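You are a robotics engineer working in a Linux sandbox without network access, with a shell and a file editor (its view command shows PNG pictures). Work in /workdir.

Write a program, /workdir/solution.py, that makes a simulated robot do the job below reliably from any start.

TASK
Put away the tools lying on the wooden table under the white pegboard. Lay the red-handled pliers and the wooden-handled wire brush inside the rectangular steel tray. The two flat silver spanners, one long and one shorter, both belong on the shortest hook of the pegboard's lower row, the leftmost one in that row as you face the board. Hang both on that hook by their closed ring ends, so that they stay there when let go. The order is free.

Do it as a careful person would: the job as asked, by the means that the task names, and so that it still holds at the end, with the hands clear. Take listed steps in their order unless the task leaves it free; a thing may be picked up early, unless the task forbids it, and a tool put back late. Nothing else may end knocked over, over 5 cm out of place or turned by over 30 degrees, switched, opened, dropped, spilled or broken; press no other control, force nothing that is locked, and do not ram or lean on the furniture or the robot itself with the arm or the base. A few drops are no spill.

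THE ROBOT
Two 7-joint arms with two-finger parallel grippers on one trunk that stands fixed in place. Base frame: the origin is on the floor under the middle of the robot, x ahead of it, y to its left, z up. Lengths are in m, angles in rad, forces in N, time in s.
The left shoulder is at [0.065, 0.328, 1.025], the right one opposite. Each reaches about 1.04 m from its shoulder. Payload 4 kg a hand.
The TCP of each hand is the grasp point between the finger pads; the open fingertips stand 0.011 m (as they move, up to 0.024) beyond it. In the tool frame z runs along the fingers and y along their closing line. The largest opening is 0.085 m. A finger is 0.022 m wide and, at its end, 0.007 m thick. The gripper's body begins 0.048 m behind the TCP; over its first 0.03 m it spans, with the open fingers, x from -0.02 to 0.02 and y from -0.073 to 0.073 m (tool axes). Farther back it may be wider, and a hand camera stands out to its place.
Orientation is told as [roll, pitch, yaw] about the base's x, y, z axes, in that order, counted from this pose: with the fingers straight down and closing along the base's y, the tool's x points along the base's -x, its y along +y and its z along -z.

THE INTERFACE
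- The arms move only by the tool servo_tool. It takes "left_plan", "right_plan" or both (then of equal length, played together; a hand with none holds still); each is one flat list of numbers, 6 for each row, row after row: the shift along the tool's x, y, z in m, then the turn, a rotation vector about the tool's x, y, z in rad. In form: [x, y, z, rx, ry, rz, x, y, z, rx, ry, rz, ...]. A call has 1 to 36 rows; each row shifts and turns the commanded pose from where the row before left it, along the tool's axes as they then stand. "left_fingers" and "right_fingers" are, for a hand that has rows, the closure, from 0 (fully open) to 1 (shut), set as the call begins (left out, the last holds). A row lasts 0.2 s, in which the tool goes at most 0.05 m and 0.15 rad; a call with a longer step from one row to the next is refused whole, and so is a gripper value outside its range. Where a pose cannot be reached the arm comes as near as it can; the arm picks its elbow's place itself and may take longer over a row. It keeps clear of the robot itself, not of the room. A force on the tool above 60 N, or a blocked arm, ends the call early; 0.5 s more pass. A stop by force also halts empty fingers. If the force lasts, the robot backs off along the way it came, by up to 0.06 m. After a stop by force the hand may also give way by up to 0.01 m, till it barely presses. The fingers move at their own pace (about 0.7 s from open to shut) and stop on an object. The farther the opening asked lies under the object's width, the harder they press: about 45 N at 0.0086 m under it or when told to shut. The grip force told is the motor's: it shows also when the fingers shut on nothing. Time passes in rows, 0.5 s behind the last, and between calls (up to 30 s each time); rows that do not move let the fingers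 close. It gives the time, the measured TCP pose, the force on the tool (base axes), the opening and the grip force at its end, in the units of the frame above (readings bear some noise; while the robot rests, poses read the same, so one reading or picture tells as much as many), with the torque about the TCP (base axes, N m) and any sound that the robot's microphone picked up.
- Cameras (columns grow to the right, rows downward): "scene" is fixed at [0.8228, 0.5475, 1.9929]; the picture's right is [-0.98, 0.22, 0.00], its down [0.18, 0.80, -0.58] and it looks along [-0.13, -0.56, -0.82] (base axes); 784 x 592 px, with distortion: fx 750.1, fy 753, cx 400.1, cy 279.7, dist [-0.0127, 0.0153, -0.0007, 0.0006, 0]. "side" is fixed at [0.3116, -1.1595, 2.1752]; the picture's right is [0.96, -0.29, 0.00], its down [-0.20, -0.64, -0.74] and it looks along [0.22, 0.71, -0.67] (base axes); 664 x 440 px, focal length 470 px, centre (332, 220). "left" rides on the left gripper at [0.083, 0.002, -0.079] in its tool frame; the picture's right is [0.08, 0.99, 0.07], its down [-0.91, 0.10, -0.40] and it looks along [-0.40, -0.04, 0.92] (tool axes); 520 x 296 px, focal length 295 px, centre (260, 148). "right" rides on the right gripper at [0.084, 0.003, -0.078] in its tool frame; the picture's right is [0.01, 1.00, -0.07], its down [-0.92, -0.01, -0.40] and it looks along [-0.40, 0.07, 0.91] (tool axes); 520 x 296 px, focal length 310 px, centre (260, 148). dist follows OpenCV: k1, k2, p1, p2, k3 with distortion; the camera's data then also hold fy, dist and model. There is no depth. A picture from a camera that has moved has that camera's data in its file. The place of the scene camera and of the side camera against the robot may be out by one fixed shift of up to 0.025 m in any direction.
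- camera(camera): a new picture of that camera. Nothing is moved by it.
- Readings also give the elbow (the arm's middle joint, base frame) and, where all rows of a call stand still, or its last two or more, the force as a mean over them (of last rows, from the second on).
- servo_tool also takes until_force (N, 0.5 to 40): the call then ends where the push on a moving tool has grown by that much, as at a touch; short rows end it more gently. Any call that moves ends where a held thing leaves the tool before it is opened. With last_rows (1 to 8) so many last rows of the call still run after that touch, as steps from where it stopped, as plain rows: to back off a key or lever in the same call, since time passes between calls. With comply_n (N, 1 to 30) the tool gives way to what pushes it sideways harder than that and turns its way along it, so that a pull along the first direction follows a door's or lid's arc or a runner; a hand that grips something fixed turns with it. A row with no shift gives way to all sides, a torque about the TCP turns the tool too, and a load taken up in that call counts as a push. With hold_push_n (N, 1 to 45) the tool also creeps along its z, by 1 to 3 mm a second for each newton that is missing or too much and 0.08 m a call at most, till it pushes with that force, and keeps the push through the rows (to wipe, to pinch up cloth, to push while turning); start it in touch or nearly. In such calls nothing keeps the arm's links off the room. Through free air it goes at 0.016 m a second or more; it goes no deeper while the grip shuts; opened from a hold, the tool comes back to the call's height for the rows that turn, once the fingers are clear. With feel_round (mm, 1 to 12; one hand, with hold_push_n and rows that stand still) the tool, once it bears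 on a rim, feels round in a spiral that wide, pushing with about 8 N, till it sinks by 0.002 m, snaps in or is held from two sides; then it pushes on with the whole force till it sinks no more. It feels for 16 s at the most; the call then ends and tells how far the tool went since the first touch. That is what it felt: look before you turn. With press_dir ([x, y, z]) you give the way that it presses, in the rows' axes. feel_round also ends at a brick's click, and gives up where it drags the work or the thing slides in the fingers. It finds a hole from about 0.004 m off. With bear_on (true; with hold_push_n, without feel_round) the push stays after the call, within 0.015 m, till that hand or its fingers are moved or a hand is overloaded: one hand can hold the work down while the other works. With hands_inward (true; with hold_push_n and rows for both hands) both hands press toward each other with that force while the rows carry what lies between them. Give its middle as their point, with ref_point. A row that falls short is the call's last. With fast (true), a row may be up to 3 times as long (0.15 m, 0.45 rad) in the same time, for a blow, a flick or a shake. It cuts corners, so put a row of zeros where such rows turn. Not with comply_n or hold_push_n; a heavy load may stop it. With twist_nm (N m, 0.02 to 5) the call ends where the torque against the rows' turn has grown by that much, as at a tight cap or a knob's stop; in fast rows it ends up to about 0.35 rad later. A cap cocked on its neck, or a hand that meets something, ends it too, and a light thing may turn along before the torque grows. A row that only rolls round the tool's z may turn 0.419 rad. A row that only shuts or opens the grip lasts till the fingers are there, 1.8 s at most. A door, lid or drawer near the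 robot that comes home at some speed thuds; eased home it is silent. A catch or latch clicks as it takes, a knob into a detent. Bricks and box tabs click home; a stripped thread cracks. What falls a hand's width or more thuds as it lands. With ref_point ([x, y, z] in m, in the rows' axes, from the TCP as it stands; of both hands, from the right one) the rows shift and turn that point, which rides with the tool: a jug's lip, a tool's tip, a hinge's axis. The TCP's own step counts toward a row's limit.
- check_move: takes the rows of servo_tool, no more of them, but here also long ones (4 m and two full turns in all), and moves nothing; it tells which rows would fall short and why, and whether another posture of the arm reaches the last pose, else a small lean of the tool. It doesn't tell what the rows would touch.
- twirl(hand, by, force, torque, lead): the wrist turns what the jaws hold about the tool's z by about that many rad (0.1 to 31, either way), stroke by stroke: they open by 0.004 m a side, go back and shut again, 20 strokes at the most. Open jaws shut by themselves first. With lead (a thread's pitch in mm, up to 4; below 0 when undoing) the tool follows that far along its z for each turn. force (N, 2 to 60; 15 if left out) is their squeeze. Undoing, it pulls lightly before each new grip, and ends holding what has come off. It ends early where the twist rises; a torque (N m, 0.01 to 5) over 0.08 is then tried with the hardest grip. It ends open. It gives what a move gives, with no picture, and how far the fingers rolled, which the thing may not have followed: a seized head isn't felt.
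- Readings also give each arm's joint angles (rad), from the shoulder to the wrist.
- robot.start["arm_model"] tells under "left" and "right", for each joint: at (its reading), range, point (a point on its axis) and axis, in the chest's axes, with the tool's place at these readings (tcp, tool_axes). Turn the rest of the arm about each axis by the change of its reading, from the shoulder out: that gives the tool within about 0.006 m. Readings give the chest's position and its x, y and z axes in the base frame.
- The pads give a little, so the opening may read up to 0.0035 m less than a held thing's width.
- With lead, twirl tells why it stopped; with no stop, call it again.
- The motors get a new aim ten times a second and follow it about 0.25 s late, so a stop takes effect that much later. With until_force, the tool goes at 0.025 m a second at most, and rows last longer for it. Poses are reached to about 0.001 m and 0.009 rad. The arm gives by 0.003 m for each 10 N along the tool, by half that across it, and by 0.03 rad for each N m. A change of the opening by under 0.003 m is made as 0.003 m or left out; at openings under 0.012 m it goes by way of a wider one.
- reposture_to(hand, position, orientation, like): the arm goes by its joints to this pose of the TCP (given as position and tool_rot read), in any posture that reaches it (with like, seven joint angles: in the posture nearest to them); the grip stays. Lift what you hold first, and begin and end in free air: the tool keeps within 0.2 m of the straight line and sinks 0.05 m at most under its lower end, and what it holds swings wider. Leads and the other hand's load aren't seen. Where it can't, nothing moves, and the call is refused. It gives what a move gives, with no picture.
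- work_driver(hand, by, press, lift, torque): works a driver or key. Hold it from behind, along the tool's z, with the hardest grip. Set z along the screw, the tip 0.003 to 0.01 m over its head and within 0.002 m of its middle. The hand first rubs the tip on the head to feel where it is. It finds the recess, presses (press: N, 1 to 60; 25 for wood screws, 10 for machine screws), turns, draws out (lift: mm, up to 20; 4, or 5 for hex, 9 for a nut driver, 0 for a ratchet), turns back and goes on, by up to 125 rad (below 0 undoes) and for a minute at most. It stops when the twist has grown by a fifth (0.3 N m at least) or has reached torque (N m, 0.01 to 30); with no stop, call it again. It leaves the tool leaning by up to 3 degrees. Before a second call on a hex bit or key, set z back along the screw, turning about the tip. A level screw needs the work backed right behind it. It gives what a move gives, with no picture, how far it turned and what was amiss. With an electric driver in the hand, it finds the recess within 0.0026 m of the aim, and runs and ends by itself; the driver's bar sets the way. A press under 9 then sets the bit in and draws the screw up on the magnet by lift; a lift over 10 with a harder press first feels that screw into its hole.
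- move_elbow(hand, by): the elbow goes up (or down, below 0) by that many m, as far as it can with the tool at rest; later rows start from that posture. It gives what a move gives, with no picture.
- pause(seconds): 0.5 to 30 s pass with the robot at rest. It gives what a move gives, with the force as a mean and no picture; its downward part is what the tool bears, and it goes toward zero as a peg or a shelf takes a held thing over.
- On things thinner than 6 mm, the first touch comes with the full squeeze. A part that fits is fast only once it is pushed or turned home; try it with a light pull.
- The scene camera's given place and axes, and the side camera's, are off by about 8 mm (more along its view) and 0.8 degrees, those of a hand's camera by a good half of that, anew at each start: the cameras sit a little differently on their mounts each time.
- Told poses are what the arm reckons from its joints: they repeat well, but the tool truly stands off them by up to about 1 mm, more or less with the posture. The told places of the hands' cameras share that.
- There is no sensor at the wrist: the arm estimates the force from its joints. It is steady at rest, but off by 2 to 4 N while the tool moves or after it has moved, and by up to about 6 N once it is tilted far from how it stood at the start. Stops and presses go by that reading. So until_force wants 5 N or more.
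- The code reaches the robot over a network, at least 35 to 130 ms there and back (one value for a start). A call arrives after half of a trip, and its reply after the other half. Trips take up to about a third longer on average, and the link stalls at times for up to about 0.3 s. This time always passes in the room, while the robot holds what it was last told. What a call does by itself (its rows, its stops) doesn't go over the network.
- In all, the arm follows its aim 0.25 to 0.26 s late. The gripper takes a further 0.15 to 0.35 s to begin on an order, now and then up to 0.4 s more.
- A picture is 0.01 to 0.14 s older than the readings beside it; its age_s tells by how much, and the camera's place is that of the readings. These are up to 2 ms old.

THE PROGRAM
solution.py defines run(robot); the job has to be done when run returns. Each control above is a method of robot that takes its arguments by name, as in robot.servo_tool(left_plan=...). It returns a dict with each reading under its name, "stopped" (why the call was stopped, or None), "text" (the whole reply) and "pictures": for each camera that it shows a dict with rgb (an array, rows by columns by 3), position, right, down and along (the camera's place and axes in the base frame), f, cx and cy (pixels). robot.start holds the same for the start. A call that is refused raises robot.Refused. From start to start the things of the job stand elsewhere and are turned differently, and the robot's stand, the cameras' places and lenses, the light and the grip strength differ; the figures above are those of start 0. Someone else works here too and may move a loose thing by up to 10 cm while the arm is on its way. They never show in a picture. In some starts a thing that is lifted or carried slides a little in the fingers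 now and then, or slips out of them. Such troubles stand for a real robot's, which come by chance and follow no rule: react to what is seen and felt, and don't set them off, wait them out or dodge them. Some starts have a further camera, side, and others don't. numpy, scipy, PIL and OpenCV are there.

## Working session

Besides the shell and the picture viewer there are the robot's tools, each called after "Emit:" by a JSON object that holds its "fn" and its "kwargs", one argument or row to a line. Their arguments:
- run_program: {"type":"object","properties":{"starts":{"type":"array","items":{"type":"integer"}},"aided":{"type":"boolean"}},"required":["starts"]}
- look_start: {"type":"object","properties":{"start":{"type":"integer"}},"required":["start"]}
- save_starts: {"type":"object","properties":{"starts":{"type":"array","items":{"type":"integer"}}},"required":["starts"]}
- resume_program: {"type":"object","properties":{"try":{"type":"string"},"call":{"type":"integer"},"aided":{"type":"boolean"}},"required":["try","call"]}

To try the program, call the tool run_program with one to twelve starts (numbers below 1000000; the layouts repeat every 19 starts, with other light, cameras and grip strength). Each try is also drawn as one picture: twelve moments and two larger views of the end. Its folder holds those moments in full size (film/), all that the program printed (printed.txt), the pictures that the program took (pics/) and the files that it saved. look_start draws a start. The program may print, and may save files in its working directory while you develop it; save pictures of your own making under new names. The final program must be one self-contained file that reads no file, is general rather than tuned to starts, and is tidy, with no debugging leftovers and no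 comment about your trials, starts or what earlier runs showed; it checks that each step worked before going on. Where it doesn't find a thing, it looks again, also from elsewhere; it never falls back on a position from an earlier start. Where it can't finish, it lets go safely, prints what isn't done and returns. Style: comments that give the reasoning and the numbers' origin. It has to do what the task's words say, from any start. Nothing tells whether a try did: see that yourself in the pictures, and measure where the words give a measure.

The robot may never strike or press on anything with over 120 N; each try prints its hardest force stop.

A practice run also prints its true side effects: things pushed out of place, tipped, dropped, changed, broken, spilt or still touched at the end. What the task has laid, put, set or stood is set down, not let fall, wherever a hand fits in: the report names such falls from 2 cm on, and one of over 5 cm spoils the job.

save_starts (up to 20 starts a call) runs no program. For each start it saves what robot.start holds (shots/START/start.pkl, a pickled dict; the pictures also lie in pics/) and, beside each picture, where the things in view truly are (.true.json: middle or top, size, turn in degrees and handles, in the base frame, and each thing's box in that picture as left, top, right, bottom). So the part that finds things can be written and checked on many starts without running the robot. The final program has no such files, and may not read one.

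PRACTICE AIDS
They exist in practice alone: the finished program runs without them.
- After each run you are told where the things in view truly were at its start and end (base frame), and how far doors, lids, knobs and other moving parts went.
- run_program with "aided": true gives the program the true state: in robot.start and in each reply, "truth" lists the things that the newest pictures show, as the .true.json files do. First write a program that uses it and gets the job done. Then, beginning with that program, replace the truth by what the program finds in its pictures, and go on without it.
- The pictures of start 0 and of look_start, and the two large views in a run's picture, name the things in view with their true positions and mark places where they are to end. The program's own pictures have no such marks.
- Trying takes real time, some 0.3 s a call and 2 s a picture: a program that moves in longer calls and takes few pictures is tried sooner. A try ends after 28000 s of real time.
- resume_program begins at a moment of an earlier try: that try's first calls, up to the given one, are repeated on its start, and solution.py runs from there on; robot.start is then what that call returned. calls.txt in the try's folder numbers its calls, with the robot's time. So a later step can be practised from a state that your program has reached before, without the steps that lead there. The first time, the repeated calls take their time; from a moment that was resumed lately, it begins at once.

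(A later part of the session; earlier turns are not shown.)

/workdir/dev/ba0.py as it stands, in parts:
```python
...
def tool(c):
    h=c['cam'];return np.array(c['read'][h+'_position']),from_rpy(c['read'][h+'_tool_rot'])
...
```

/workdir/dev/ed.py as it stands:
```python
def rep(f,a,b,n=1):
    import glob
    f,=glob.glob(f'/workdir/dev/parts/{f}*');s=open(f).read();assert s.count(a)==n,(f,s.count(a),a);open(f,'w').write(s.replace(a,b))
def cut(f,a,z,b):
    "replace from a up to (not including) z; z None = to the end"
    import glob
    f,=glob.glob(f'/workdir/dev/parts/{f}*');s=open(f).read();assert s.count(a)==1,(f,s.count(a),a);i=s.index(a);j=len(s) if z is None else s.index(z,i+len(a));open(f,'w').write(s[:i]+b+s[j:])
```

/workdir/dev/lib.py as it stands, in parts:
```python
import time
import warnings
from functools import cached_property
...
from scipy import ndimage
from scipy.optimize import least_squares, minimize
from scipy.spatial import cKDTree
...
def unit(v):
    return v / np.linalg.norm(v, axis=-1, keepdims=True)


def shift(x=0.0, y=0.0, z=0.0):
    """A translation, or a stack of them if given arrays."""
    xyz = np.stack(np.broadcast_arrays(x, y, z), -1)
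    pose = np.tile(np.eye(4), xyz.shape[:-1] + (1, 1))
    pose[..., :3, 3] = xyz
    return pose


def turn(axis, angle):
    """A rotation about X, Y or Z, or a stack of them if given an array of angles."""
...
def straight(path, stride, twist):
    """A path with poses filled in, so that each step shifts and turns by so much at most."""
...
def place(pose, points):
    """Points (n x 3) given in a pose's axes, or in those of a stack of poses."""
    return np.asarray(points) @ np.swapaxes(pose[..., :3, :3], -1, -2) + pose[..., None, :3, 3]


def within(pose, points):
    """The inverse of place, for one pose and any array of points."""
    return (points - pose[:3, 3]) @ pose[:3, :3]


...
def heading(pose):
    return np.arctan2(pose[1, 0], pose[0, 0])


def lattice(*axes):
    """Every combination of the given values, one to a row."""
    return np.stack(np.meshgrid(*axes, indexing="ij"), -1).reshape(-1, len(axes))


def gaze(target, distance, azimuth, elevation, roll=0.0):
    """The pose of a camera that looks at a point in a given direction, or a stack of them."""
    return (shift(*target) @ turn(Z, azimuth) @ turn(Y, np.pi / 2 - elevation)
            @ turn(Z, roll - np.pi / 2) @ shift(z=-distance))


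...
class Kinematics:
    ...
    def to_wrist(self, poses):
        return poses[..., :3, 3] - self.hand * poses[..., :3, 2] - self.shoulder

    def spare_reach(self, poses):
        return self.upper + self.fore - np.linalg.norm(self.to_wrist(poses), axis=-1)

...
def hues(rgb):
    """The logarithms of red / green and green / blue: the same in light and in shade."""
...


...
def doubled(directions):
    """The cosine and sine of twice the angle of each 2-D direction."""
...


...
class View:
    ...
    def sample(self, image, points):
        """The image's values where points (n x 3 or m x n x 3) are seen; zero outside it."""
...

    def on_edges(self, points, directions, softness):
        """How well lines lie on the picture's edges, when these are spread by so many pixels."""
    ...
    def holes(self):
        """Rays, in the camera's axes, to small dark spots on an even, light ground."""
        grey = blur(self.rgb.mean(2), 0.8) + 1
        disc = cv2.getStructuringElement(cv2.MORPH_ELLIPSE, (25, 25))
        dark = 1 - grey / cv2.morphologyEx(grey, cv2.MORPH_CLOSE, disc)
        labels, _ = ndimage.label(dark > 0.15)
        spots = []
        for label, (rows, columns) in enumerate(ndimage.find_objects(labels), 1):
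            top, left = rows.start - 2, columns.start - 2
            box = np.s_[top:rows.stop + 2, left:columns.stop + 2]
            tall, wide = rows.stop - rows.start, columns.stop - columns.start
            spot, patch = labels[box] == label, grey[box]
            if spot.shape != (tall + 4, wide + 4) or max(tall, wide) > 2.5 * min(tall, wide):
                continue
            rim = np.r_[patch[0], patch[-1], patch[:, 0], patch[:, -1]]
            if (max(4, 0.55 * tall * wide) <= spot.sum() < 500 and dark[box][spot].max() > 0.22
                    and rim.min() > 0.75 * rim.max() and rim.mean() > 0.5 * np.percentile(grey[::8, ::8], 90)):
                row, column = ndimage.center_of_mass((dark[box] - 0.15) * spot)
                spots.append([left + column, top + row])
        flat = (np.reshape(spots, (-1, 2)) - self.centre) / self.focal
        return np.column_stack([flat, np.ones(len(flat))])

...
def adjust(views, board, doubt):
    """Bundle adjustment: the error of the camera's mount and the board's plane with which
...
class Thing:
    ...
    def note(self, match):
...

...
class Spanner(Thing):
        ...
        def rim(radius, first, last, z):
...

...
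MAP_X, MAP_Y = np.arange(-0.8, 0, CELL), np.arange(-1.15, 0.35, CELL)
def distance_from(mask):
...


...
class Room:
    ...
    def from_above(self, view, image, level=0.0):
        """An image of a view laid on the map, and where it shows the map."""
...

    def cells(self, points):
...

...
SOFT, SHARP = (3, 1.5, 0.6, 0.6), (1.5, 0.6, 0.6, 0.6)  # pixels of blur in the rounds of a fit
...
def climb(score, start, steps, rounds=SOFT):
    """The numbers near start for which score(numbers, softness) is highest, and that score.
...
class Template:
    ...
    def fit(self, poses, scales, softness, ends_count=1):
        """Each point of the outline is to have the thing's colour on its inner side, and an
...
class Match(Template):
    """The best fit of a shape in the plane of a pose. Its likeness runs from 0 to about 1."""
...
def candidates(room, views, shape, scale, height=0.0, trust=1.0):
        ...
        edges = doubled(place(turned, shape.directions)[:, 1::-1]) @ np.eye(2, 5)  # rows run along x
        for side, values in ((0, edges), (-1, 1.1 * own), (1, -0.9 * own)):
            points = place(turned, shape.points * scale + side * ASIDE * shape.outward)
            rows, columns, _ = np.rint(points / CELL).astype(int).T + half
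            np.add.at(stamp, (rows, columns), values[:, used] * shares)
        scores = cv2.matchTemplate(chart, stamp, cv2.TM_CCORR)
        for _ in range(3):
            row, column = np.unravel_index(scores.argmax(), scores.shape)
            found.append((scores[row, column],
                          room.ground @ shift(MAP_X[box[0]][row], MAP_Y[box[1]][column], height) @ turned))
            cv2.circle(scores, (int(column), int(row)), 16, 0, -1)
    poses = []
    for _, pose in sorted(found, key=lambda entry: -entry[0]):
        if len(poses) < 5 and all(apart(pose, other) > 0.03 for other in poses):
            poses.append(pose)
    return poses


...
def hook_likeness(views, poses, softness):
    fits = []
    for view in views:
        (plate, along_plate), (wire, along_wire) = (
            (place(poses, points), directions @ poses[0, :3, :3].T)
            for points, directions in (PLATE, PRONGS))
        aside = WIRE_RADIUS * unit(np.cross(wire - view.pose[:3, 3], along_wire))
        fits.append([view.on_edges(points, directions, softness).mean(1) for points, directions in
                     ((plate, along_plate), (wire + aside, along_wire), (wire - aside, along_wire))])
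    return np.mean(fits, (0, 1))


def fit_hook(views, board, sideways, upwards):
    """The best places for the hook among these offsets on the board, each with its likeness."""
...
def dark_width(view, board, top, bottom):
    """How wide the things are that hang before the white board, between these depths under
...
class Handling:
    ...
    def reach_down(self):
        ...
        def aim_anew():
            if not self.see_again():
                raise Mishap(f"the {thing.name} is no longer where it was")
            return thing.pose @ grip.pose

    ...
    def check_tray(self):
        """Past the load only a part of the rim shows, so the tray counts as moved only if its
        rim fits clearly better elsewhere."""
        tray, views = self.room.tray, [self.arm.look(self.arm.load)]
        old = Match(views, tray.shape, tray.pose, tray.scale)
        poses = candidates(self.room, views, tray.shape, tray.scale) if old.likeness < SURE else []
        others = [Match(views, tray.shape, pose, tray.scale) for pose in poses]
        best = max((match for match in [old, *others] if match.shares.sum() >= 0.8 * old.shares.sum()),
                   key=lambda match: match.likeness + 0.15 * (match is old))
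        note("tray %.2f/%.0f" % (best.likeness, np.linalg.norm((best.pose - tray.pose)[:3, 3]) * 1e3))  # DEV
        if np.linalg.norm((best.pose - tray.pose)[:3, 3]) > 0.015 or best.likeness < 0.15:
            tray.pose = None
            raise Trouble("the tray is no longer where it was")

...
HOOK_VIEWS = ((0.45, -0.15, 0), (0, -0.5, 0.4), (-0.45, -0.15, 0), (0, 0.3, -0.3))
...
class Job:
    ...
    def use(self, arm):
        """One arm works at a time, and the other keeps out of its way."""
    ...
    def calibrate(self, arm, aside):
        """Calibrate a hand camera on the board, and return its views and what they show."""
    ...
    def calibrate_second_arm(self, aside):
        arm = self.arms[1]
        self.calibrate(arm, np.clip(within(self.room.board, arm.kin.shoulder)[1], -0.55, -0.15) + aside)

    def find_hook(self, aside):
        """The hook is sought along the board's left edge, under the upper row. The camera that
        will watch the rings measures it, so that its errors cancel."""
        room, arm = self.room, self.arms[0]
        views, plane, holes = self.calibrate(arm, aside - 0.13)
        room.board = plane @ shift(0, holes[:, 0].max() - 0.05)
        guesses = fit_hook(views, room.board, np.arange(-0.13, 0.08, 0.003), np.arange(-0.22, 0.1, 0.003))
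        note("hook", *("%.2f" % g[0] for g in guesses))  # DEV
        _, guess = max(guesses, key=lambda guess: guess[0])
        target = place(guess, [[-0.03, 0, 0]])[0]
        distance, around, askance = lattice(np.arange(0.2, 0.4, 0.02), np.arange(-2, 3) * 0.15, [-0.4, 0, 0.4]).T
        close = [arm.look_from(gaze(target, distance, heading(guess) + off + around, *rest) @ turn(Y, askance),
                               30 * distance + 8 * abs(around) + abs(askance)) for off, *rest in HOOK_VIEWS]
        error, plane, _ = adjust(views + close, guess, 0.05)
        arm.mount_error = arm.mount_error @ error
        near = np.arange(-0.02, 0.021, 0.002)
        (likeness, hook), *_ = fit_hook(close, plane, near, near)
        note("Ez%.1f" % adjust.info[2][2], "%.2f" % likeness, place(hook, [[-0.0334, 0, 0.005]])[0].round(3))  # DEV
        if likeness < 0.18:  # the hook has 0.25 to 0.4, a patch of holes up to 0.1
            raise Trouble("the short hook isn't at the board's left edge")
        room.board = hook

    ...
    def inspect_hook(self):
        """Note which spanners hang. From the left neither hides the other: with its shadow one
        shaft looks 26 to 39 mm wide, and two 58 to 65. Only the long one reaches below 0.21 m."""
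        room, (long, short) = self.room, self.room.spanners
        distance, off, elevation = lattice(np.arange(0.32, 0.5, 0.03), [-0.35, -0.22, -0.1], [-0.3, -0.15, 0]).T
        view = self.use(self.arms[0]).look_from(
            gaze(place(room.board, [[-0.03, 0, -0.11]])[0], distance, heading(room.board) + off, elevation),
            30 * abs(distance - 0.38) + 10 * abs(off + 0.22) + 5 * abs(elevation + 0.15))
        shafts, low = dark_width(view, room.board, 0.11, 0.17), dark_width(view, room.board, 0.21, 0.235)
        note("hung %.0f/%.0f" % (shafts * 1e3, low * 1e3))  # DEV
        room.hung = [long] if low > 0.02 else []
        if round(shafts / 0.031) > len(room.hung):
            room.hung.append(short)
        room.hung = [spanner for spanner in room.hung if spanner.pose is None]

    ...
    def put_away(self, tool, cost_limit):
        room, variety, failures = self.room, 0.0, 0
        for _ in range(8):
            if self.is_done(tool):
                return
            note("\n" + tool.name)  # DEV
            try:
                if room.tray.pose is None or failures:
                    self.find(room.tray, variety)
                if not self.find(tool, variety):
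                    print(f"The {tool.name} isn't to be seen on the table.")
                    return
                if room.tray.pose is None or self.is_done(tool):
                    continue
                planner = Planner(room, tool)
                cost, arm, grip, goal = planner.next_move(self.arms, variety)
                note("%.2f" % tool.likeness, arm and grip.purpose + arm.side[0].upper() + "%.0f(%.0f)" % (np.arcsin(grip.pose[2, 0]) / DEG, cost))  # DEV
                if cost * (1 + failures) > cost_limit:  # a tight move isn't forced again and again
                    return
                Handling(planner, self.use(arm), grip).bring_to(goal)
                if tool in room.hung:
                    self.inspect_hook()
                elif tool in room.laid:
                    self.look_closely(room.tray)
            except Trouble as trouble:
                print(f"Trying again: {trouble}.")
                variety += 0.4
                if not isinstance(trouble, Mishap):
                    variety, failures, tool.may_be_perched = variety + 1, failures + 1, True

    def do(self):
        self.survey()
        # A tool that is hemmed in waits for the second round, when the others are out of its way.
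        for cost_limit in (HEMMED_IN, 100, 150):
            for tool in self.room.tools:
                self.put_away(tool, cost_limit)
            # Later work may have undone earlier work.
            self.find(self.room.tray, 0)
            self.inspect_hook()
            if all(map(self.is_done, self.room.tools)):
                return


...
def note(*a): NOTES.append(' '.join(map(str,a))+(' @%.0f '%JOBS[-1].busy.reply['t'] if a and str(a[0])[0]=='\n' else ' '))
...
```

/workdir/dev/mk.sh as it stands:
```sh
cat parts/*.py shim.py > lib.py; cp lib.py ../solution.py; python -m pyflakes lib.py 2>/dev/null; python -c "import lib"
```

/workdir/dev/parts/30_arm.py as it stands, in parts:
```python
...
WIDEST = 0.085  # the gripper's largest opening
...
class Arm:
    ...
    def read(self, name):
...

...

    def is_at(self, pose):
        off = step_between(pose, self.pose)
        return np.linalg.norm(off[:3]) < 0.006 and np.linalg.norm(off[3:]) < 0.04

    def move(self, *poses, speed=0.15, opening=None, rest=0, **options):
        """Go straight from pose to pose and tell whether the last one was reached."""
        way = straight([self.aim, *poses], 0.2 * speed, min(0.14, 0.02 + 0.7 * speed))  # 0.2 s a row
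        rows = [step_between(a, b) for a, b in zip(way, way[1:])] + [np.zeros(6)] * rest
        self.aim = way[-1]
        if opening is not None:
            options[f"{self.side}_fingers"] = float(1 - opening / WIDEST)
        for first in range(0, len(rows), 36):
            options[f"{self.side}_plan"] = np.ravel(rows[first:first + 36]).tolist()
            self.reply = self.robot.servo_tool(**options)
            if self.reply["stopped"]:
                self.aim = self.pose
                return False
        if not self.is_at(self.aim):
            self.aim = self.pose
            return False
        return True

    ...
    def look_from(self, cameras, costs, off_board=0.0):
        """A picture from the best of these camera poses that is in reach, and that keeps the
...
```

View /workdir/dev/a.png

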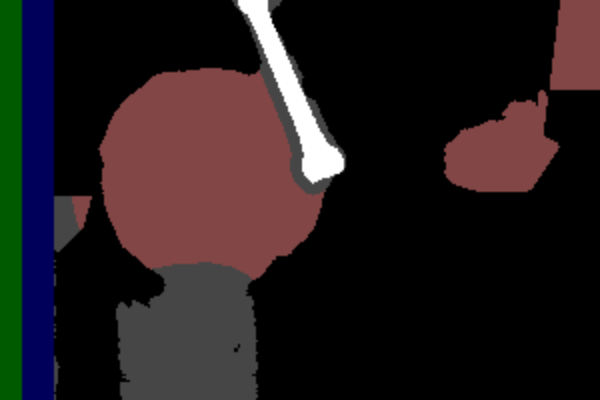

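```bash
cd /workdir/dev; awk 'length>100 && !/# DEV/ {print substr(FILENAME,7,2) ":" FNR ":" $0}' parts/*.py; sed -n '/def put_away/,$p' parts/90_job.py | grep -c .; which black ruff pycodestyle flake8; python -m pyflakes --version
```

```text
10:67:        count = int(np.ceil(max(np.linalg.norm(way.reshape(2, 3), axis=1) / [stride, twist]) - 1e-4))
25:94:        table = np.maximum(cv2.medianBlur(np.uint8(warm), 151), np.median(np.r_[1, warm[steel < 0.3]]))
25:128:                    and rim.min() > 0.75 * rim.max() and rim.mean() > 0.5 * np.percentile(grey[::8, ::8], 90)):
30:54:        way = straight([self.aim, *poses], 0.2 * speed, min(0.14, 0.02 + 0.7 * speed))  # 0.2 s a row
30:99:        x, y, _ = unit(self.kin.to_wrist(poses)).T * np.minimum(self.kin.spare_reach(poses) - 0.02, 0)
30:154:        risky = room.beside_table[room.cells(hand)] | (within(room.board, hand)[..., 0] > -off_board)
40:48:    spread = np.r_[0.004, 0.004, 0.01, [0.01] * 3, doubt, doubt, ([0.0004] * 3 + [0.001] * 3) * len(views)]
60:36:        self.pale, self.green, self.off_table, self.beside_table = np.zeros((4, *self.covered.shape), bool)
60:98:            unlike = np.max(np.abs([weaker / 0.45, turned / 0.05, np.gradient(detail, axis=1) / 0.018]), 0)
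60:118:        rows, columns = (np.flatnonzero(count > 0.15 * count.max()) for count in (bare.sum(1), bare.sum(0)))
60:135:        return [(distance_from(mask) - distance_from(~mask), top) for mask, top in found if mask.any()]
60:142:        return (np.abs(within(self.tray.pose, points)) < np.abs(self.tray.outline).max(0))[:, :2].all()
65:17:    best, moves = np.array(start, float), lattice(*[(0, -step, step) if step else [0] for step in steps])
65:88:        layers, seen = room.from_above(view, np.dstack([view.rgb, view.colours]), height + shape.level)
65:100:        edges = doubled(place(turned, shape.directions)[:, 1::-1]) @ np.eye(2, 5)  # rows run along x
65:109:                          room.ground @ shift(MAP_X[box[0]][row], MAP_Y[box[1]][column], height) @ turned))
65:206:        seen = np.array([view.sample(grain, points + rise * Z) for view, grain in zip(views, grains)])
67:19:                     ((plate, along_plate), (wire + aside, along_wire), (wire - aside, along_wire))])
67:32:        best, likeness = climb(lambda xyz, softness: hook_likeness(views, pose @ shift(*xyz), softness),
67:50:        way = sight + np.multiply.outer(across, unit(np.cross(sight, Y))) + np.multiply.outer(aside, Y)
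67:58:        return fit.mean(1) / view.sample(view.clear, placed).mean(1).clip(0.7) - 20 * numbers[3] ** 2
67:62:    best, likeness = climb(score, tries[score(tries.T, 1.5).argmax()], [0.012, 5e-4, 5e-4, 0.02], SHARP)
70:118:        gaps = np.maximum(tray[cells] * np.sign(tray[room.cells(poses[..., None, :3, 3])]), heights - rim)
80:148:            raise Trouble(f"the {self.arm.side} hand doesn't get the {self.thing.name} to its place")
80:169:            self.arm.move(shift(z=at[2, 3] - self.arm.aim[2, 3] - 0.003) @ self.arm.aim, until_force=8)
80:180:        best = max((match for match in [old, *others] if match.shares.sum() >= 0.8 * old.shares.sum()),
90:8:BOARD_VIEWS = ((0.2, -0.25, 0.15, -0.8), (0, -0.2, -0.3, 0), (0.2, 0.25, -0.3, 0.8), (0, 0.25, 0.2, 0))
90:61:        self.room.board = plane @ shift(0, holes[:, 0].max() - 0.05, np.percentile(holes[:, 1], [2, 98]).mean())
90:78:        arm.white = np.median(np.vstack([view.sample(hues(view.rgb), between)[view.sample(view.clear, between) > 0.99]
90:85:        self.calibrate(arm, np.clip(within(self.room.board, arm.kin.shoulder)[1], -0.55, -0.15) + aside)
90:93:        guesses = fit_hook(views, room.board, np.arange(-0.13, 0.08, 0.003), np.arange(-0.22, 0.1, 0.003))
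90:97:        distance, around, askance = lattice(np.arange(0.2, 0.4, 0.02), np.arange(-2, 3) * 0.15, [-0.4, 0, 0.4]).T
90:98:        close = [arm.look_from(gaze(target, distance, heading(guess) + off + around, *rest) @ turn(Y, askance),
90:99:                               30 * distance + 8 * abs(around) + abs(askance)) for off, *rest in HOOK_VIEWS]
90:210:        distance, off, elevation = lattice(np.arange(0.32, 0.5, 0.03), [-0.35, -0.22, -0.1], [-0.3, -0.15, 0]).T
90:212:            gaze(place(room.board, [[-0.03, 0, -0.11]])[0], distance, heading(room.board) + off, elevation),
90:214:        shafts, low = dark_width(view, room.board, 0.11, 0.17), dark_width(view, room.board, 0.21, 0.235)
48which: no black in (/usr/local/sbin:/usr/local/bin:/usr/sbin:/usr/bin:/sbin:/bin)
which: no ruff in (/usr/local/sbin:/usr/local/bin:/usr/sbin:/usr/bin:/sbin:/bin)
which: no pycodestyle in (/usr/local/sbin:/usr/local/bin:/usr/sbin:/usr/bin:/sbin:/bin)
which: no flake8 in (/usr/local/sbin:/usr/local/bin:/usr/sbin:/usr/bin:/sbin:/bin)
python3.13: No module named pyflakes
```

```bash
cd /workdir/dev; cat > p21.py <<'E'
from ed import *
rep('10','import time\nimport warnings','''"""Puts the tools away: pliers and wire brush into the tray, both spanners onto the short hook.

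1. The hand cameras find the pegboard and are calibrated on its holes. They then measure the
   hook and the table's height, and find the tray and the tools by their outlines.
2. Each tool is looked at closely, and a move is planned for it: straight to its place if one
   grip suits both ends of the way, else to a free spot of the table from where one does.
3. Each step of a move is checked by sight, by the fingers' opening or by force. A tool that has
   moved or slipped is sought and planned for anew.
4. At the end the tray and the hook are inspected, and what is missing there is done again.

Limits on scores, colours and widths lie between the ranges that the pictures give for the thing
itself and for what it could be taken for. Costs only rank choices; their unit is one small
drawback, such as a hand that leans by 35 degrees.
"""

import time
import warnings''')
rep('10','''        count = int(np.ceil(max(np.linalg.norm(way.reshape(2, 3), axis=1) / [stride, twist]) - 1e-4))
''','''        length, angle = np.linalg.norm(way.reshape(2, 3), axis=1)
        count = int(np.ceil(max(length / stride, angle / twist) - 1e-4))
''')
rep('25','''        table = np.maximum(cv2.medianBlur(np.uint8(warm), 151), np.median(np.r_[1, warm[steel < 0.3]]))
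''','''        nearby = cv2.medianBlur(np.uint8(warm), 151)  # a window well wider than the brush
        table = np.maximum(nearby, np.median(np.r_[1, warm[steel < 0.3]]))
''')
rep('25','''            if (max(4, 0.55 * tall * wide) <= spot.sum() < 500 and dark[box][spot].max() > 0.22
                    and rim.min() > 0.75 * rim.max() and rim.mean() > 0.5 * np.percentile(grey[::8, ::8], 90)):
''','''            is_round = max(4, 0.55 * tall * wide) <= spot.sum() < 500  # a disc fills 0.79
            is_on_white = rim.min() > 0.75 * rim.max() and rim.mean() > 0.5 * white
            if is_round and is_on_white and dark[box][spot].max() > 0.22:
''')
rep('25','        spots = []\n','        spots, white = [], np.percentile(grey[::8, ::8], 90)\n')
rep('30','''        way = straight([self.aim, *poses], 0.2 * speed, min(0.14, 0.02 + 0.7 * speed))  # 0.2 s a row
''','''        # A row lasts 0.2 s, and may turn by 0.15 rad at most.
        way = straight([self.aim, *poses], 0.2 * speed, min(0.14, 0.02 + 0.7 * speed))
''')
rep('30','float(1 - opening / WIDEST)','float(max(1 - opening / WIDEST, 0))')
rep('30','''        x, y, _ = unit(self.kin.to_wrist(poses)).T * np.minimum(self.kin.spare_reach(poses) - 0.02, 0)
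''','''        too_far = np.maximum(0.02 - self.kin.spare_reach(poses), 0)
        x, y, _ = -too_far * unit(self.kin.to_wrist(poses)).T
''')
rep('30','''        risky = room.beside_table[room.cells(hand)] | (within(room.board, hand)[..., 0] > -off_board)
''','''        risky = room.beside_table[room.cells(hand)]
        risky |= within(room.board, hand)[..., 0] > -off_board
''')
rep('30','''    def is_at(self, pose):
''','''    def is_at(self, pose):
        """Poses are reached to 1 mm and 0.01 rad; a load and a touch add some."""
''')
rep('40','''doubt, doubt, ([0.0004]''','''doubt, doubt,
                   ([0.0004]''')
rep('60','''        self.pale, self.green, self.off_table, self.beside_table = np.zeros((4, *self.covered.shape), bool)
''','''        self.pale, self.green = np.zeros((2, *self.covered.shape), bool)
        self.off_table, self.beside_table = np.zeros((2, *self.covered.shape), bool)
''')
rep('60','''            unlike = np.max(np.abs([weaker / 0.45, turned / 0.05, np.gradient(detail, axis=1) / 0.018]), 0)
''','''            across_grain = np.gradient(detail, axis=1)
            unlike = np.abs([weaker / 0.45, turned / 0.05, across_grain / 0.018]).max(0)
''')
rep('60','count.max()) for count in','count.max())\n                         for count in')
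rep('60','distance_from(~mask), top) for mask','distance_from(~mask), top)\n                for mask')
rep('60','''        return (np.abs(within(self.tray.pose, points)) < np.abs(self.tray.outline).max(0))[:, :2].all()
''','''        half_size = np.abs(self.tray.outline).max(0)
        return (np.abs(within(self.tray.pose, points)) < half_size)[:, :2].all()
''')
rep('65','''    best, moves = np.array(start, float), lattice(*[(0, -step, step) if step else [0] for step in steps])
''','''    best = np.array(start, float)
    moves = lattice(*[(0, -step, step) if step else [0] for step in steps])
''')
rep('65','''        layers, seen = room.from_above(view, np.dstack([view.rgb, view.colours]), height + shape.level)
''','''        layers, seen = room.from_above(view, np.dstack([view.rgb, view.colours]),
                                       height + shape.level)
''')
rep('65','''        edges = doubled(place(turned, shape.directions)[:, 1::-1]) @ np.eye(2, 5)  # rows run along x
''','''        # The map's columns count along y and its rows along x.
        edges = doubled(place(turned, shape.directions)[:, 1::-1]) @ np.eye(2, 5)
''')
rep('65','''            found.append((scores[row, column],
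                          room.ground @ shift(MAP_X[box[0]][row], MAP_Y[box[1]][column], height) @ turned))
''','''            spot = shift(MAP_X[box[0]][row], MAP_Y[box[1]][column], height)
            found.append((scores[row, column], room.ground @ spot @ turned))
''')
rep('65','rise * Z) for view, grain','rise * Z)\n                         for view, grain')
rep('67','''        fits.append([view.on_edges(points, directions, softness).mean(1) for points, directions in
                     ((plate, along_plate), (wire + aside, along_wire), (wire - aside, along_wire))])
''','''        lines = (plate, along_plate), (wire + aside, along_wire), (wire - aside, along_wire)
        fits.append([view.on_edges(*line, softness).mean(1) for line in lines])
''')
rep('67','''        best, likeness = climb(lambda xyz, softness: hook_likeness(views, pose @ shift(*xyz), softness),
                               np.zeros(3), [0.002] * 3, SHARP)
''','''        best, likeness = climb(
            lambda xyz, softness: hook_likeness(views, pose @ shift(*xyz), softness),
            np.zeros(3), [0.002] * 3, SHARP)
''')
rep('67','''        way = sight + np.multiply.outer(across, unit(np.cross(sight, Y))) + np.multiply.outer(aside, Y)
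''','''        way = sight + np.stack([across, aside], -1) @ [unit(np.cross(sight, Y)), Y]
''')
rep('67','''        return fit.mean(1) / view.sample(view.clear, placed).mean(1).clip(0.7) - 20 * numbers[3] ** 2
''','''        in_sight = view.sample(view.clear, placed).mean(1)
        return fit.mean(1) / in_sight.clip(0.7) - 20 * numbers[3] ** 2
''')
rep('67','.argmax()], [0.012, 5e-4','.argmax()],\n                           [0.012, 5e-4')
rep('70','''        gaps = np.maximum(tray[cells] * np.sign(tray[room.cells(poses[..., None, :3, 3])]), heights - rim)
''','''        side = np.sign(tray[room.cells(poses[..., None, :3, 3])])
        gaps = np.maximum(side * tray[cells], heights - rim)
''')
rep('80','''f"the {self.arm.side} hand doesn't get the {self.thing.name} to its place"''','''f"the hand doesn't get the {self.thing.name} to its place"''')
rep('80','''            self.arm.move(shift(z=at[2, 3] - self.arm.aim[2, 3] - 0.003) @ self.arm.aim, until_force=8)
''','''            drop = self.arm.aim[2, 3] - at[2, 3] + 0.003
            self.arm.move(shift(z=-drop) @ self.arm.aim, until_force=8)
''')
rep('80','''        others = [Match(views, tray.shape, pose, tray.scale) for pose in poses]
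        best = max((match for match in [old, *others] if match.shares.sum() >= 0.8 * old.shares.sum()),
''','''        matches = [old] + [Match(views, tray.shape, pose, tray.scale) for pose in poses]
        best = max((match for match in matches if match.shares.sum() >= 0.8 * old.shares.sum()),
''')
rep('90','(0, -0.2, -0.3, 0), (0.2, 0.25','(0, -0.2, -0.3, 0),\n               (0.2, 0.25')
rep('90','''        self.room.board = plane @ shift(0, holes[:, 0].max() - 0.05, np.percentile(holes[:, 1], [2, 98]).mean())
''','''        left, middle = holes[:, 0].max(), np.percentile(holes[:, 1], [2, 98]).mean()
        self.room.board = plane @ shift(0, left - 0.05, middle)
''')
rep('90','''        arm.white = np.median(np.vstack([view.sample(hues(view.rgb), between)[view.sample(view.clear, between) > 0.99]
                                         for view in views]), 0)
''','''        whites = [view.sample(hues(view.rgb), between)[view.sample(view.clear, between) > 0.99]
                  for view in views]
        arm.white = np.median(np.vstack(whites), 0)
''')
rep('90','''        arm = self.arms[1]
        self.calibrate(arm, np.clip(within(self.room.board, arm.kin.shoulder)[1], -0.55, -0.15) + aside)
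''','''        """It looks at the part of the board that is nearest to its shoulder."""
        _, opposite, _ = within(self.room.board, self.arms[1].kin.shoulder)
        self.calibrate(self.arms[1], np.clip(opposite, -0.55, -0.15) + aside)
''')
rep('90','''fit_hook(views, room.board, np.arange(-0.13''','''fit_hook(views, room.board,
                           np.arange(-0.13''')
cut('90','        distance, around, askance = lattice(','        error, plane, _ = adjust(views + close','''        # The nearer the better; in order to reach, the camera may stand and look a little aside.
        distance, around, askance = lattice(np.arange(0.2, 0.4, 0.02), np.arange(-2, 3) * 0.15,
                                            [-0.4, 0, 0.4]).T
        costs = 30 * distance + 8 * abs(around) + abs(askance)
        close = [arm.look_from(gaze(target, distance, heading(guess) + off + around, *rest)
                               @ turn(Y, askance), costs) for off, *rest in HOOK_VIEWS]
''')
cut('90','        distance, off, elevation = lattice(np.arange(0.32','        note("hung','''        distance, off, elevation = lattice(np.arange(0.32, 0.5, 0.03), [-0.35, -0.22, -0.1],
                                           [-0.3, -0.15, 0]).T
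        middle, = place(room.board, [[-0.03, 0, -0.11]])
        view = self.use(self.arms[0]).look_from(
            gaze(middle, distance, heading(room.board) + off, elevation),
            30 * abs(distance - 0.38) + 10 * abs(off + 0.22) + 5 * abs(elevation + 0.15))
        shafts = dark_width(view, room.board, 0.11, 0.17)
        low = dark_width(view, room.board, 0.21, 0.235)
''')
rep('90','''f"The {tool.name} isn't to be seen on the table."''','''f"No sign of the {tool.name} on the table."''')
rep('80','''f"the {thing.name} is no longer where it was"''','''f"the {thing.name} must have been moved"''')
rep('90','''        # A tool that is hemmed in waits for the second round, when the others are out of its way.
''','''        # A tool that is hemmed in waits for the second round, when the others are out of its way.
        # Then fingers may try where the map shows no room, as it draws tall things too wide.
''')
E
python p21.py; sh mk.sh; cat > fin.sh <<'E'
cat parts/*.py | grep -v '# DEV$' > final.py
python - <<'P'
import ast,re,builtins
s=open('final.py').read().rstrip()+'\n';open('final.py','w').write(s);t=ast.parse(s)
names={n.id for n in ast.walk(t) if isinstance(n,ast.Name) and isinstance(n.ctx,ast.Load)}
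attrs={n.attr for n in ast.walk(t) if isinstance(n,ast.Attribute) and isinstance(n.ctx,ast.Load)}
defs={n.name for n in ast.walk(t) if isinstance(n,(ast.FunctionDef,ast.ClassDef,ast.ExceptHandler)) and n.name}|{n.id for n in ast.walk(t) if isinstance(n,ast.Name) and isinstance(n.ctx,ast.Store)}|{n.arg for n in ast.walk(t) if isinstance(n,ast.arg)}|{(n.asname or n.name) for n in ast.walk(t) if isinstance(n,ast.alias)}
st={n.attr for n in ast.walk(t) if isinstance(n,ast.Attribute) and isinstance(n.ctx,ast.Store)}
print('unused',(defs|st)-names-attrs,'undefined',names-defs-set(dir(builtins)))
for f in ast.walk(t):
    if isinstance(f,ast.FunctionDef):
        L={n.id for n in ast.walk(f) if isinstance(n,ast.Name) and isinstance(n.ctx,ast.Load)};S={n.id for n in ast.walk(f) if isinstance(n,ast.Name) and isinstance(n.ctx,ast.Store)}|{a.arg for a in f.args.args}
        if S-L-{'_','self'}: print(f.name,S-L-{'_','self'})
print(len(s.splitlines()),'lines; long:',[i+1 for i,l in enumerate(s.splitlines()) if len(l)>100],'blank:',len(re.findall(r'\n{4}',s)))
P
E
sh fin.sh; rm -rf parts_031; cp -r parts parts_031; sed -n '/^class Handling/,/def see_again/p' final.py; OMP_NUM_THREADS=1 timeout 400 python t60.py | cut -c1-90 | head -9
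```

```text
unused {'minimize', '_'} undefined set()
1986 lines; long: [] blank: 0
class Handling:
    def __init__(self, planner, arm, grip):
        self.planner, self.room, self.thing = planner, planner.room, planner.thing
        self.arm, self.grip = arm, grip
        self.held = None  # the thing's pose in the tool's axes

    def bring_to(self, goal):
        """Take the thing to its goal, or else back to where it lay."""
        origin, purpose = self.thing.pose, self.grip.purpose
        try:
            self.reach_down()
            if purpose == "lay":
                self.pick_up()
                self.lay(goal)
            elif purpose == "hang":
                self.pick_up()
                self.hang()
            elif purpose == "shut":
                self.arm.move(opening=0, rest=4)
            else:
                self.slide((goal - origin)[:3, 3])
        except Trouble:
            if len(self.arm.load):
                self.arm.move(rest=1)  # for fresh readings: a slip may be behind the trouble
                self.check_hold()
                self.put_back(origin)
            raise
        finally:
            self.arm.move(opening=self.grip.opening, rest=1)
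            self.arm.withdraw()
            self.arm.move(opening=WIDEST, rest=1)

    def see_again(self):
028_start18 (62, 64, 65) l 3d 0.37 [ 20 105]  18s err [ 0. -0.  3.] tilt 28 base [0.03 0.2
028_start22 (64, 66, 71) l 3d 0.47 [ 16 120]  16s err [-2. -1. -1.] tilt 33 base [0.13 0.2
028_start24 (70, 72, 135) l 3d 0.45 [ 10 102]  18s err [-2. -1. -3.] tilt 28 base [0.2 0. 
028_start28 (47, 50) l 3d 0.45 [10 99]  13s err [ 0. -1. -6.] tilt 30 base [0.07]
027_start18 (40, 44) l 3d 0.45 [ 94 101]  16s base [0.04]
028_start33 (76, 92, 101) l 3d 0.32 [131  49]  22s err [-10.  13.  -9.] tilt 15 base [0. 0
029_start22 (92, 93) s 3d 0.42 [ 67 123]  10s err [-2. -2. -0.] tilt 18 base [0.17]
029_start22 (93, 92) s 3d 0.42 [ 68 122]  10s err [-1. -2. -0.] tilt 18 base [0.17]
029_start33 (51, 48, 56) s 3d 0.28 True  12s base [0.17 0.45]
```

```bash
cd /workdir/dev; sed -i 's/import least_squares, minimize/import least_squares/' parts/10_geom.py; sh mk.sh; sh fin.sh; rm -rf parts_031; cp -r parts parts_031; cmp lib.py ../solution.py
```

```text
unused {'_'} undefined set()
1986 lines; long: [] blank: 0
```

Emit:
{"fn": "run_program", "kwargs": {
  "starts": [114,115,116,117,118,119,120,121,122,123,124,125]
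}}

```text
start 114: the program ran to its end; ended at 597 s after 276 calls; force stops 0; side effects: none; picture: runs/031_start114/film.png
truly, at the start (base frame, m): pliers middle [0.437, -0.12, 0.769], turned 107.0 degrees; sample tray middle [0.558, -0.471, 0.783], turned 99.0 degrees; wire brush middle [0.699, 0.032, 0.781], turned -120.0 degrees; spanner middle [0.513, 0.017, 0.767], turned 108.0 degrees; bottom left pegboard hook top [1.025, 0.258, 1.423], turned -91.0 degrees; spanner middle [0.707, -0.185, 0.765], turned 23.0 degrees; intake form middle [0.582, 0.281, 0.761], its own corners [[0.473, 0.351, 0.761], [0.48, 0.203, 0.761], [0.69, 0.212, 0.761], [0.683, 0.36, 0.761]], 100% lying open
truly, at the end (base frame, m): pliers middle [0.522, -0.512, 0.772], turned -79.0 degrees; sample tray middle [0.558, -0.471, 0.783], turned 99.0 degrees; wire brush middle [0.607, -0.461, 0.785], turned 115.0 degrees; spanner middle [1.033, 0.268, 1.297], turned -166.0 degrees; bottom left pegboard hook top [1.025, 0.258, 1.423], turned -91.0 degrees; spanner middle [1.016, 0.247, 1.321], turned -168.0 degrees; paint brush middle [1.035, 0.08, 1.521], turned 178.0 degrees
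1 <All four tools are put away.>

start 115: the program ran to its end; ended at 612 s after 301 calls; force stops 0; side effects: none; picture: runs/031_start115/film.png
truly, at the start (base frame, m): pliers middle [0.703, -0.184, 0.773], turned 26.0 degrees; sample tray middle [0.928, -0.356, 0.788], turned 78.0 degrees; wire brush middle [0.791, 0.027, 0.785], turned 129.0 degrees; spanner middle [0.563, -0.033, 0.771], turned -60.0 degrees; bottom left pegboard hook top [0.783, 0.508, 1.427], turned -51.0 degrees; spanner middle [0.699, 0.002, 0.77], turned 126.0 degrees; intake form middle [0.429, 0.24, 0.766], its own corners [[0.302, 0.223, 0.766], [0.403, 0.114, 0.766], [0.557, 0.257, 0.766], [0.456, 0.365, 0.766]], 100% lying open
truly, at the end (base frame, m): pliers middle [0.931, -0.314, 0.777], turned 33.0 degrees; sample tray middle [0.928, -0.356, 0.788], turned 78.0 degrees; wire brush middle [0.949, -0.357, 0.789], turned -133.0 degrees; spanner middle [0.784, 0.523, 1.301], turned -126.0 degrees; bottom left pegboard hook top [0.783, 0.508, 1.427], turned -51.0 degrees; spanner middle [0.783, 0.494, 1.326], turned -127.0 degrees; paint brush middle [0.905, 0.379, 1.525], turned -141.0 degrees
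0 <All four tools are put away.>

start 116: the program ran to its end; ended at 718 s after 333 calls; force stops 0; side effects: none; picture: runs/031_start116/film.png
truly, at the start (base frame, m): pliers middle [0.495, 0.306, 0.759], turned -34.0 degrees; sample tray middle [0.896, 0.041, 0.774], turned -88.0 degrees; wire brush middle [0.808, 0.286, 0.772], turned -124.0 degrees; spanner middle [0.432, 0.499, 0.757], turned -119.0 degrees; bottom left pegboard hook top [0.646, 0.905, 1.414], turned -43.0 degrees; spanner middle [0.649, 0.393, 0.756], turned -53.0 degrees
truly, at the end (base frame, m): pliers middle [0.878, 0.003, 0.763], turned -52.0 degrees; sample tray middle [0.896, 0.041, 0.774], turned -88.0 degrees; wire brush middle [0.93, 0.044, 0.776], turned 115.0 degrees; spanner middle [0.646, 0.919, 1.288], turned -113.0 degrees; bottom left pegboard hook top [0.646, 0.905, 1.414], turned -43.0 degrees; spanner middle [0.649, 0.891, 1.312], turned -119.0 degrees; paint brush middle [0.786, 0.794, 1.512], turned -134.0 degrees
3 <All four tools are put away.>

start 117: the program ran to its end; ended at 601 s after 275 calls; force stops 0; side effects: none; picture: runs/031_start117/film.png
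truly, at the start (base frame, m): pliers middle [0.473, 0.026, 0.762], turned -63.0 degrees; sample tray middle [0.68, -0.464, 0.777], turned -119.0 degrees; wire brush middle [0.763, -0.06, 0.775], turned 91.0 degrees; spanner middle [0.602, 0.02, 0.76], turned 94.0 degrees; bottom left pegboard hook top [1.006, 0.306, 1.417], turned -85.0 degrees; spanner middle [0.679, 0.033, 0.759], turned -79.0 degrees; intake form middle [0.563, 0.282, 0.755], its own corners [[0.448, 0.339, 0.755], [0.47, 0.193, 0.755], [0.678, 0.224, 0.755], [0.656, 0.371, 0.755]], 100% lying open
truly, at the end (base frame, m): pliers middle [0.626, -0.47, 0.766], turned -119.0 degrees; sample tray middle [0.68, -0.464, 0.777], turned -119.0 degrees; wire brush middle [0.724, -0.487, 0.779], turned -104.0 degrees; spanner middle [1.016, 0.316, 1.291], turned -158.0 degrees; bottom left pegboard hook top [1.006, 0.306, 1.417], turned -85.0 degrees; spanner middle [0.998, 0.293, 1.315], turned -164.0 degrees; paint brush middle [1.035, 0.13, 1.515], turned -175.0 degrees
0 <All four tools are put away.>

start 118: the program ran to its end; ended at 554 s after 259 calls; force stops 0; side effects: none; picture: runs/031_start118/film.png
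truly, at the start (base frame, m): pliers middle [0.669, -0.172, 0.766], turned 45.0 degrees; sample tray middle [0.854, -0.349, 0.781], turned -118.0 degrees; wire brush middle [0.787, 0.081, 0.778], turned 140.0 degrees; spanner middle [0.602, 0.026, 0.764], turned 119.0 degrees; bottom left pegboard hook top [0.766, 0.553, 1.42], turned -50.0 degrees; spanner middle [0.719, 0.039, 0.763], turned 144.0 degrees; intake form middle [0.417, 0.279, 0.759], its own corners [[0.29, 0.26, 0.759], [0.392, 0.153, 0.758], [0.544, 0.298, 0.758], [0.442, 0.405, 0.758]], 100% lying open
truly, at the end (base frame, m): pliers middle [0.849, -0.297, 0.77], turned 39.0 degrees; sample tray middle [0.854, -0.349, 0.781], turned -118.0 degrees; wire brush middle [0.889, -0.355, 0.782], turned -140.0 degrees; spanner middle [0.768, 0.567, 1.294], turned -125.0 degrees; bottom left pegboard hook top [0.766, 0.553, 1.42], turned -50.0 degrees; spanner middle [0.767, 0.538, 1.318], turned -128.0 degrees; paint brush middle [0.89, 0.425, 1.518], turned -140.0 degrees
0 <All four tools are put away.>

start 119: the program ran to its end; ended at 650 s after 310 calls; force stops 0; side effects: none; picture: runs/031_start119/film.png
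truly, at the start (base frame, m): pliers middle [0.68, 0.048, 0.765], turned -63.0 degrees; sample tray middle [0.931, -0.13, 0.78], turned -175.0 degrees; wire brush middle [0.795, 0.234, 0.778], turned -41.0 degrees; spanner middle [0.59, 0.291, 0.763], turned -137.0 degrees; bottom left pegboard hook top [0.752, 0.723, 1.42], turned -47.0 degrees; spanner middle [0.706, 0.168, 0.762], turned -62.0 degrees; intake form middle [0.42, 0.428, 0.758], its own corners [[0.295, 0.402, 0.758], [0.403, 0.301, 0.758], [0.546, 0.455, 0.758], [0.437, 0.556, 0.758]], 100% lying open
truly, at the end (base frame, m): pliers middle [0.892, -0.093, 0.769], turned 14.0 degrees; sample tray middle [0.931, -0.13, 0.78], turned -175.0 degrees; wire brush middle [0.933, -0.176, 0.782], turned 178.0 degrees; spanner middle [0.752, 0.737, 1.294], turned -124.0 degrees; bottom left pegboard hook top [0.752, 0.723, 1.42], turned -47.0 degrees; spanner middle [0.754, 0.709, 1.318], turned -124.0 degrees; paint brush middle [0.884, 0.603, 1.518], turned -137.0 degrees
0 <All four tools are put away.>

start 120: the program ran to its end; ended at 578 s after 271 calls; force stops 0; side effects: none; picture: runs/031_start120/film.png
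truly, at the start (base frame, m): pliers middle [0.362, 0.512, 0.766], turned -54.0 degrees; sample tray middle [0.794, 0.184, 0.781], turned -169.0 degrees; wire brush middle [0.56, 0.623, 0.779], turned -51.0 degrees; spanner middle [0.467, 0.54, 0.764], turned 131.0 degrees; bottom left pegboard hook top [0.6, 1.011, 1.42], turned -47.0 degrees; spanner middle [0.536, 0.565, 0.763], turned 129.0 degrees
truly, at the end (base frame, m): pliers middle [0.834, 0.164, 0.77], turned -162.0 degrees; sample tray middle [0.794, 0.184, 0.781], turned -169.0 degrees; wire brush middle [0.783, 0.231, 0.783], turned -153.0 degrees; spanner middle [0.6, 1.024, 1.295], turned -122.0 degrees; bottom left pegboard hook top [0.6, 1.011, 1.42], turned -47.0 degrees; spanner middle [0.604, 0.997, 1.319], turned -114.0 degrees; paint brush middle [0.732, 0.891, 1.519], turned -137.0 degrees
1 <All four tools are put away.>

start 121: the program ran to its end; ended at 682 s after 306 calls; force stops 0; side effects: none; picture: runs/031_start121/film.png
truly, at the start (base frame, m): pliers middle [0.518, -0.191, 0.776], turned 32.0 degrees; sample tray middle [0.589, -0.538, 0.79], turned -86.0 degrees; wire brush middle [0.74, -0.083, 0.788], turned 65.0 degrees; spanner middle [0.5, 0.001, 0.774], turned -88.0 degrees; bottom left pegboard hook top [1.02, 0.274, 1.43], turned -87.0 degrees; spanner middle [0.624, -0.032, 0.773], turned 109.0 degrees; intake form middle [0.577, 0.259, 0.768], its own corners [[0.463, 0.319, 0.769], [0.482, 0.173, 0.768], [0.69, 0.199, 0.768], [0.671, 0.346, 0.768]], 100% lying open
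truly, at the end (base frame, m): pliers middle [0.544, -0.5, 0.78], turned -86.0 degrees; sample tray middle [0.589, -0.538, 0.79], turned -86.0 degrees; wire brush middle [0.639, -0.532, 0.792], turned -101.0 degrees; spanner middle [1.03, 0.284, 1.304], turned -161.0 degrees; bottom left pegboard hook top [1.02, 0.274, 1.43], turned -87.0 degrees; spanner middle [1.013, 0.261, 1.328], turned -162.0 degrees; paint brush middle [1.045, 0.097, 1.528], turned -177.0 degrees
1 <All four tools are put away.>

start 122: the program ran to its end; ended at 447 s after 218 calls; force stops 0; side effects: none; picture: runs/031_start122/film.png
truly, at the start (base frame, m): pliers middle [0.557, 0.242, 0.768], turned 137.0 degrees; sample tray middle [0.858, 0.071, 0.783], turned -52.0 degrees; wire brush middle [0.594, 0.53, 0.781], turned -30.0 degrees; spanner middle [0.51, 0.393, 0.766], turned 125.0 degrees; bottom left pegboard hook top [0.626, 0.919, 1.423], turned -45.0 degrees; spanner middle [0.577, 0.412, 0.765], turned 121.0 degrees
truly, at the end (base frame, m): pliers middle [0.82, 0.07, 0.772], turned -14.0 degrees; sample tray middle [0.858, 0.071, 0.783], turned -52.0 degrees; wire brush middle [0.898, 0.101, 0.785], turned -37.0 degrees; spanner middle [0.626, 0.933, 1.297], turned -121.0 degrees; bottom left pegboard hook top [0.626, 0.919, 1.423], turned -45.0 degrees; spanner middle [0.63, 0.905, 1.321], turned -114.0 degrees; paint brush middle [0.762, 0.804, 1.521], turned -135.0 degrees
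0 <All four tools are put away.>

start 123: the program ran to its end; ended at 505 s after 242 calls; force stops 0; side effects: none; picture: runs/031_start123/film.png
truly, at the start (base frame, m): pliers middle [0.543, -0.107, 0.775], turned -98.0 degrees; sample tray middle [0.685, -0.336, 0.79], turned -104.0 degrees; wire brush middle [0.751, -0.039, 0.788], turned 84.0 degrees; spanner middle [0.517, 0.159, 0.773], turned -88.0 degrees; bottom left pegboard hook top [0.994, 0.436, 1.43], turned -83.0 degrees; spanner middle [0.658, 0.038, 0.772], turned 103.0 degrees; intake form middle [0.552, 0.395, 0.768], its own corners [[0.435, 0.447, 0.768], [0.463, 0.302, 0.768], [0.669, 0.342, 0.768], [0.641, 0.487, 0.768]], 100% lying open
truly, at the end (base frame, m): pliers middle [0.655, -0.286, 0.779], turned -105.0 degrees; sample tray middle [0.685, -0.336, 0.79], turned -104.0 degrees; wire brush middle [0.736, -0.342, 0.792], turned 61.0 degrees; spanner middle [1.004, 0.447, 1.304], turned -159.0 degrees; bottom left pegboard hook top [0.994, 0.436, 1.43], turned -83.0 degrees; spanner middle [0.989, 0.424, 1.328], turned -163.0 degrees; paint brush middle [1.03, 0.261, 1.528], turned -173.0 degrees
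0 <All four tools are put away.>

start 124: the program ran to its end; ended at 527 s after 256 calls; force stops 0; side effects: none; picture: runs/031_start124/film.png
truly, at the start (base frame, m): pliers middle [0.62, -0.108, 0.77], turned 112.0 degrees; sample tray middle [0.928, -0.269, 0.785], turned 129.0 degrees; wire brush middle [0.76, 0.112, 0.782], turned 119.0 degrees; spanner middle [0.594, 0.057, 0.768], turned 127.0 degrees; bottom left pegboard hook top [0.78, 0.579, 1.424], turned -52.0 degrees; spanner middle [0.659, 0.09, 0.767], turned 112.0 degrees; intake form middle [0.424, 0.314, 0.763], its own corners [[0.296, 0.299, 0.763], [0.395, 0.189, 0.763], [0.551, 0.33, 0.763], [0.452, 0.44, 0.763]], 100% lying open
truly, at the end (base frame, m): pliers middle [0.94, -0.314, 0.774], turned 167.0 degrees; sample tray middle [0.928, -0.269, 0.785], turned 129.0 degrees; wire brush middle [0.957, -0.246, 0.786], turned 152.0 degrees; spanner middle [0.781, 0.592, 1.298], turned -129.0 degrees; bottom left pegboard hook top [0.78, 0.579, 1.424], turned -52.0 degrees; spanner middle [0.78, 0.563, 1.323], turned -125.0 degrees; paint brush middle [0.901, 0.448, 1.522], turned -142.0 degrees
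0 <All four tools are put away.>

start 125: the program ran to its end; ended at 608 s after 277 calls; force stops 0; side effects: none; picture: runs/031_start125/film.png
truly, at the start (base frame, m): pliers middle [0.304, -0.433, 0.773], turned 60.0 degrees; sample tray middle [0.14, -0.837, 0.788], turned -117.0 degrees; wire brush middle [0.512, -0.591, 0.785], turned 51.0 degrees; spanner middle [0.406, -0.45, 0.771], turned 53.0 degrees; bottom left pegboard hook top [0.933, -0.536, 1.427], turned -131.0 degrees; spanner middle [0.44, -0.517, 0.77], turned 46.0 degrees; jaw crusher hopper lid middle [0.505, 0.639, 0.935], turned to -0.0 degrees (shut 0.0, open 100.0); intake form middle [0.606, -0.237, 0.766], its own corners [[0.566, -0.115, 0.766], [0.477, -0.234, 0.765], [0.645, -0.36, 0.765], [0.734, -0.241, 0.765]], 100% lying open
truly, at the end (base frame, m): pliers middle [0.119, -0.791, 0.777], turned -102.0 degrees; sample tray middle [0.14, -0.837, 0.788], turned -117.0 degrees; wire brush middle [0.177, -0.866, 0.789], turned -133.0 degrees; spanner middle [0.947, -0.536, 1.301], turned 155.0 degrees; bottom left pegboard hook top [0.933, -0.536, 1.427], turned -131.0 degrees; spanner middle [0.921, -0.538, 1.325], turned 116.0 degrees; paint brush middle [0.828, -0.68, 1.525], turned 139.0 degrees
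truly, parts that move: jaw crusher hopper lid turns from 0 (shut) to 100 (open) degrees: -0 at the start, -0 to -0 on the way, -0 at the end
1 <All four tools are put away.>
```

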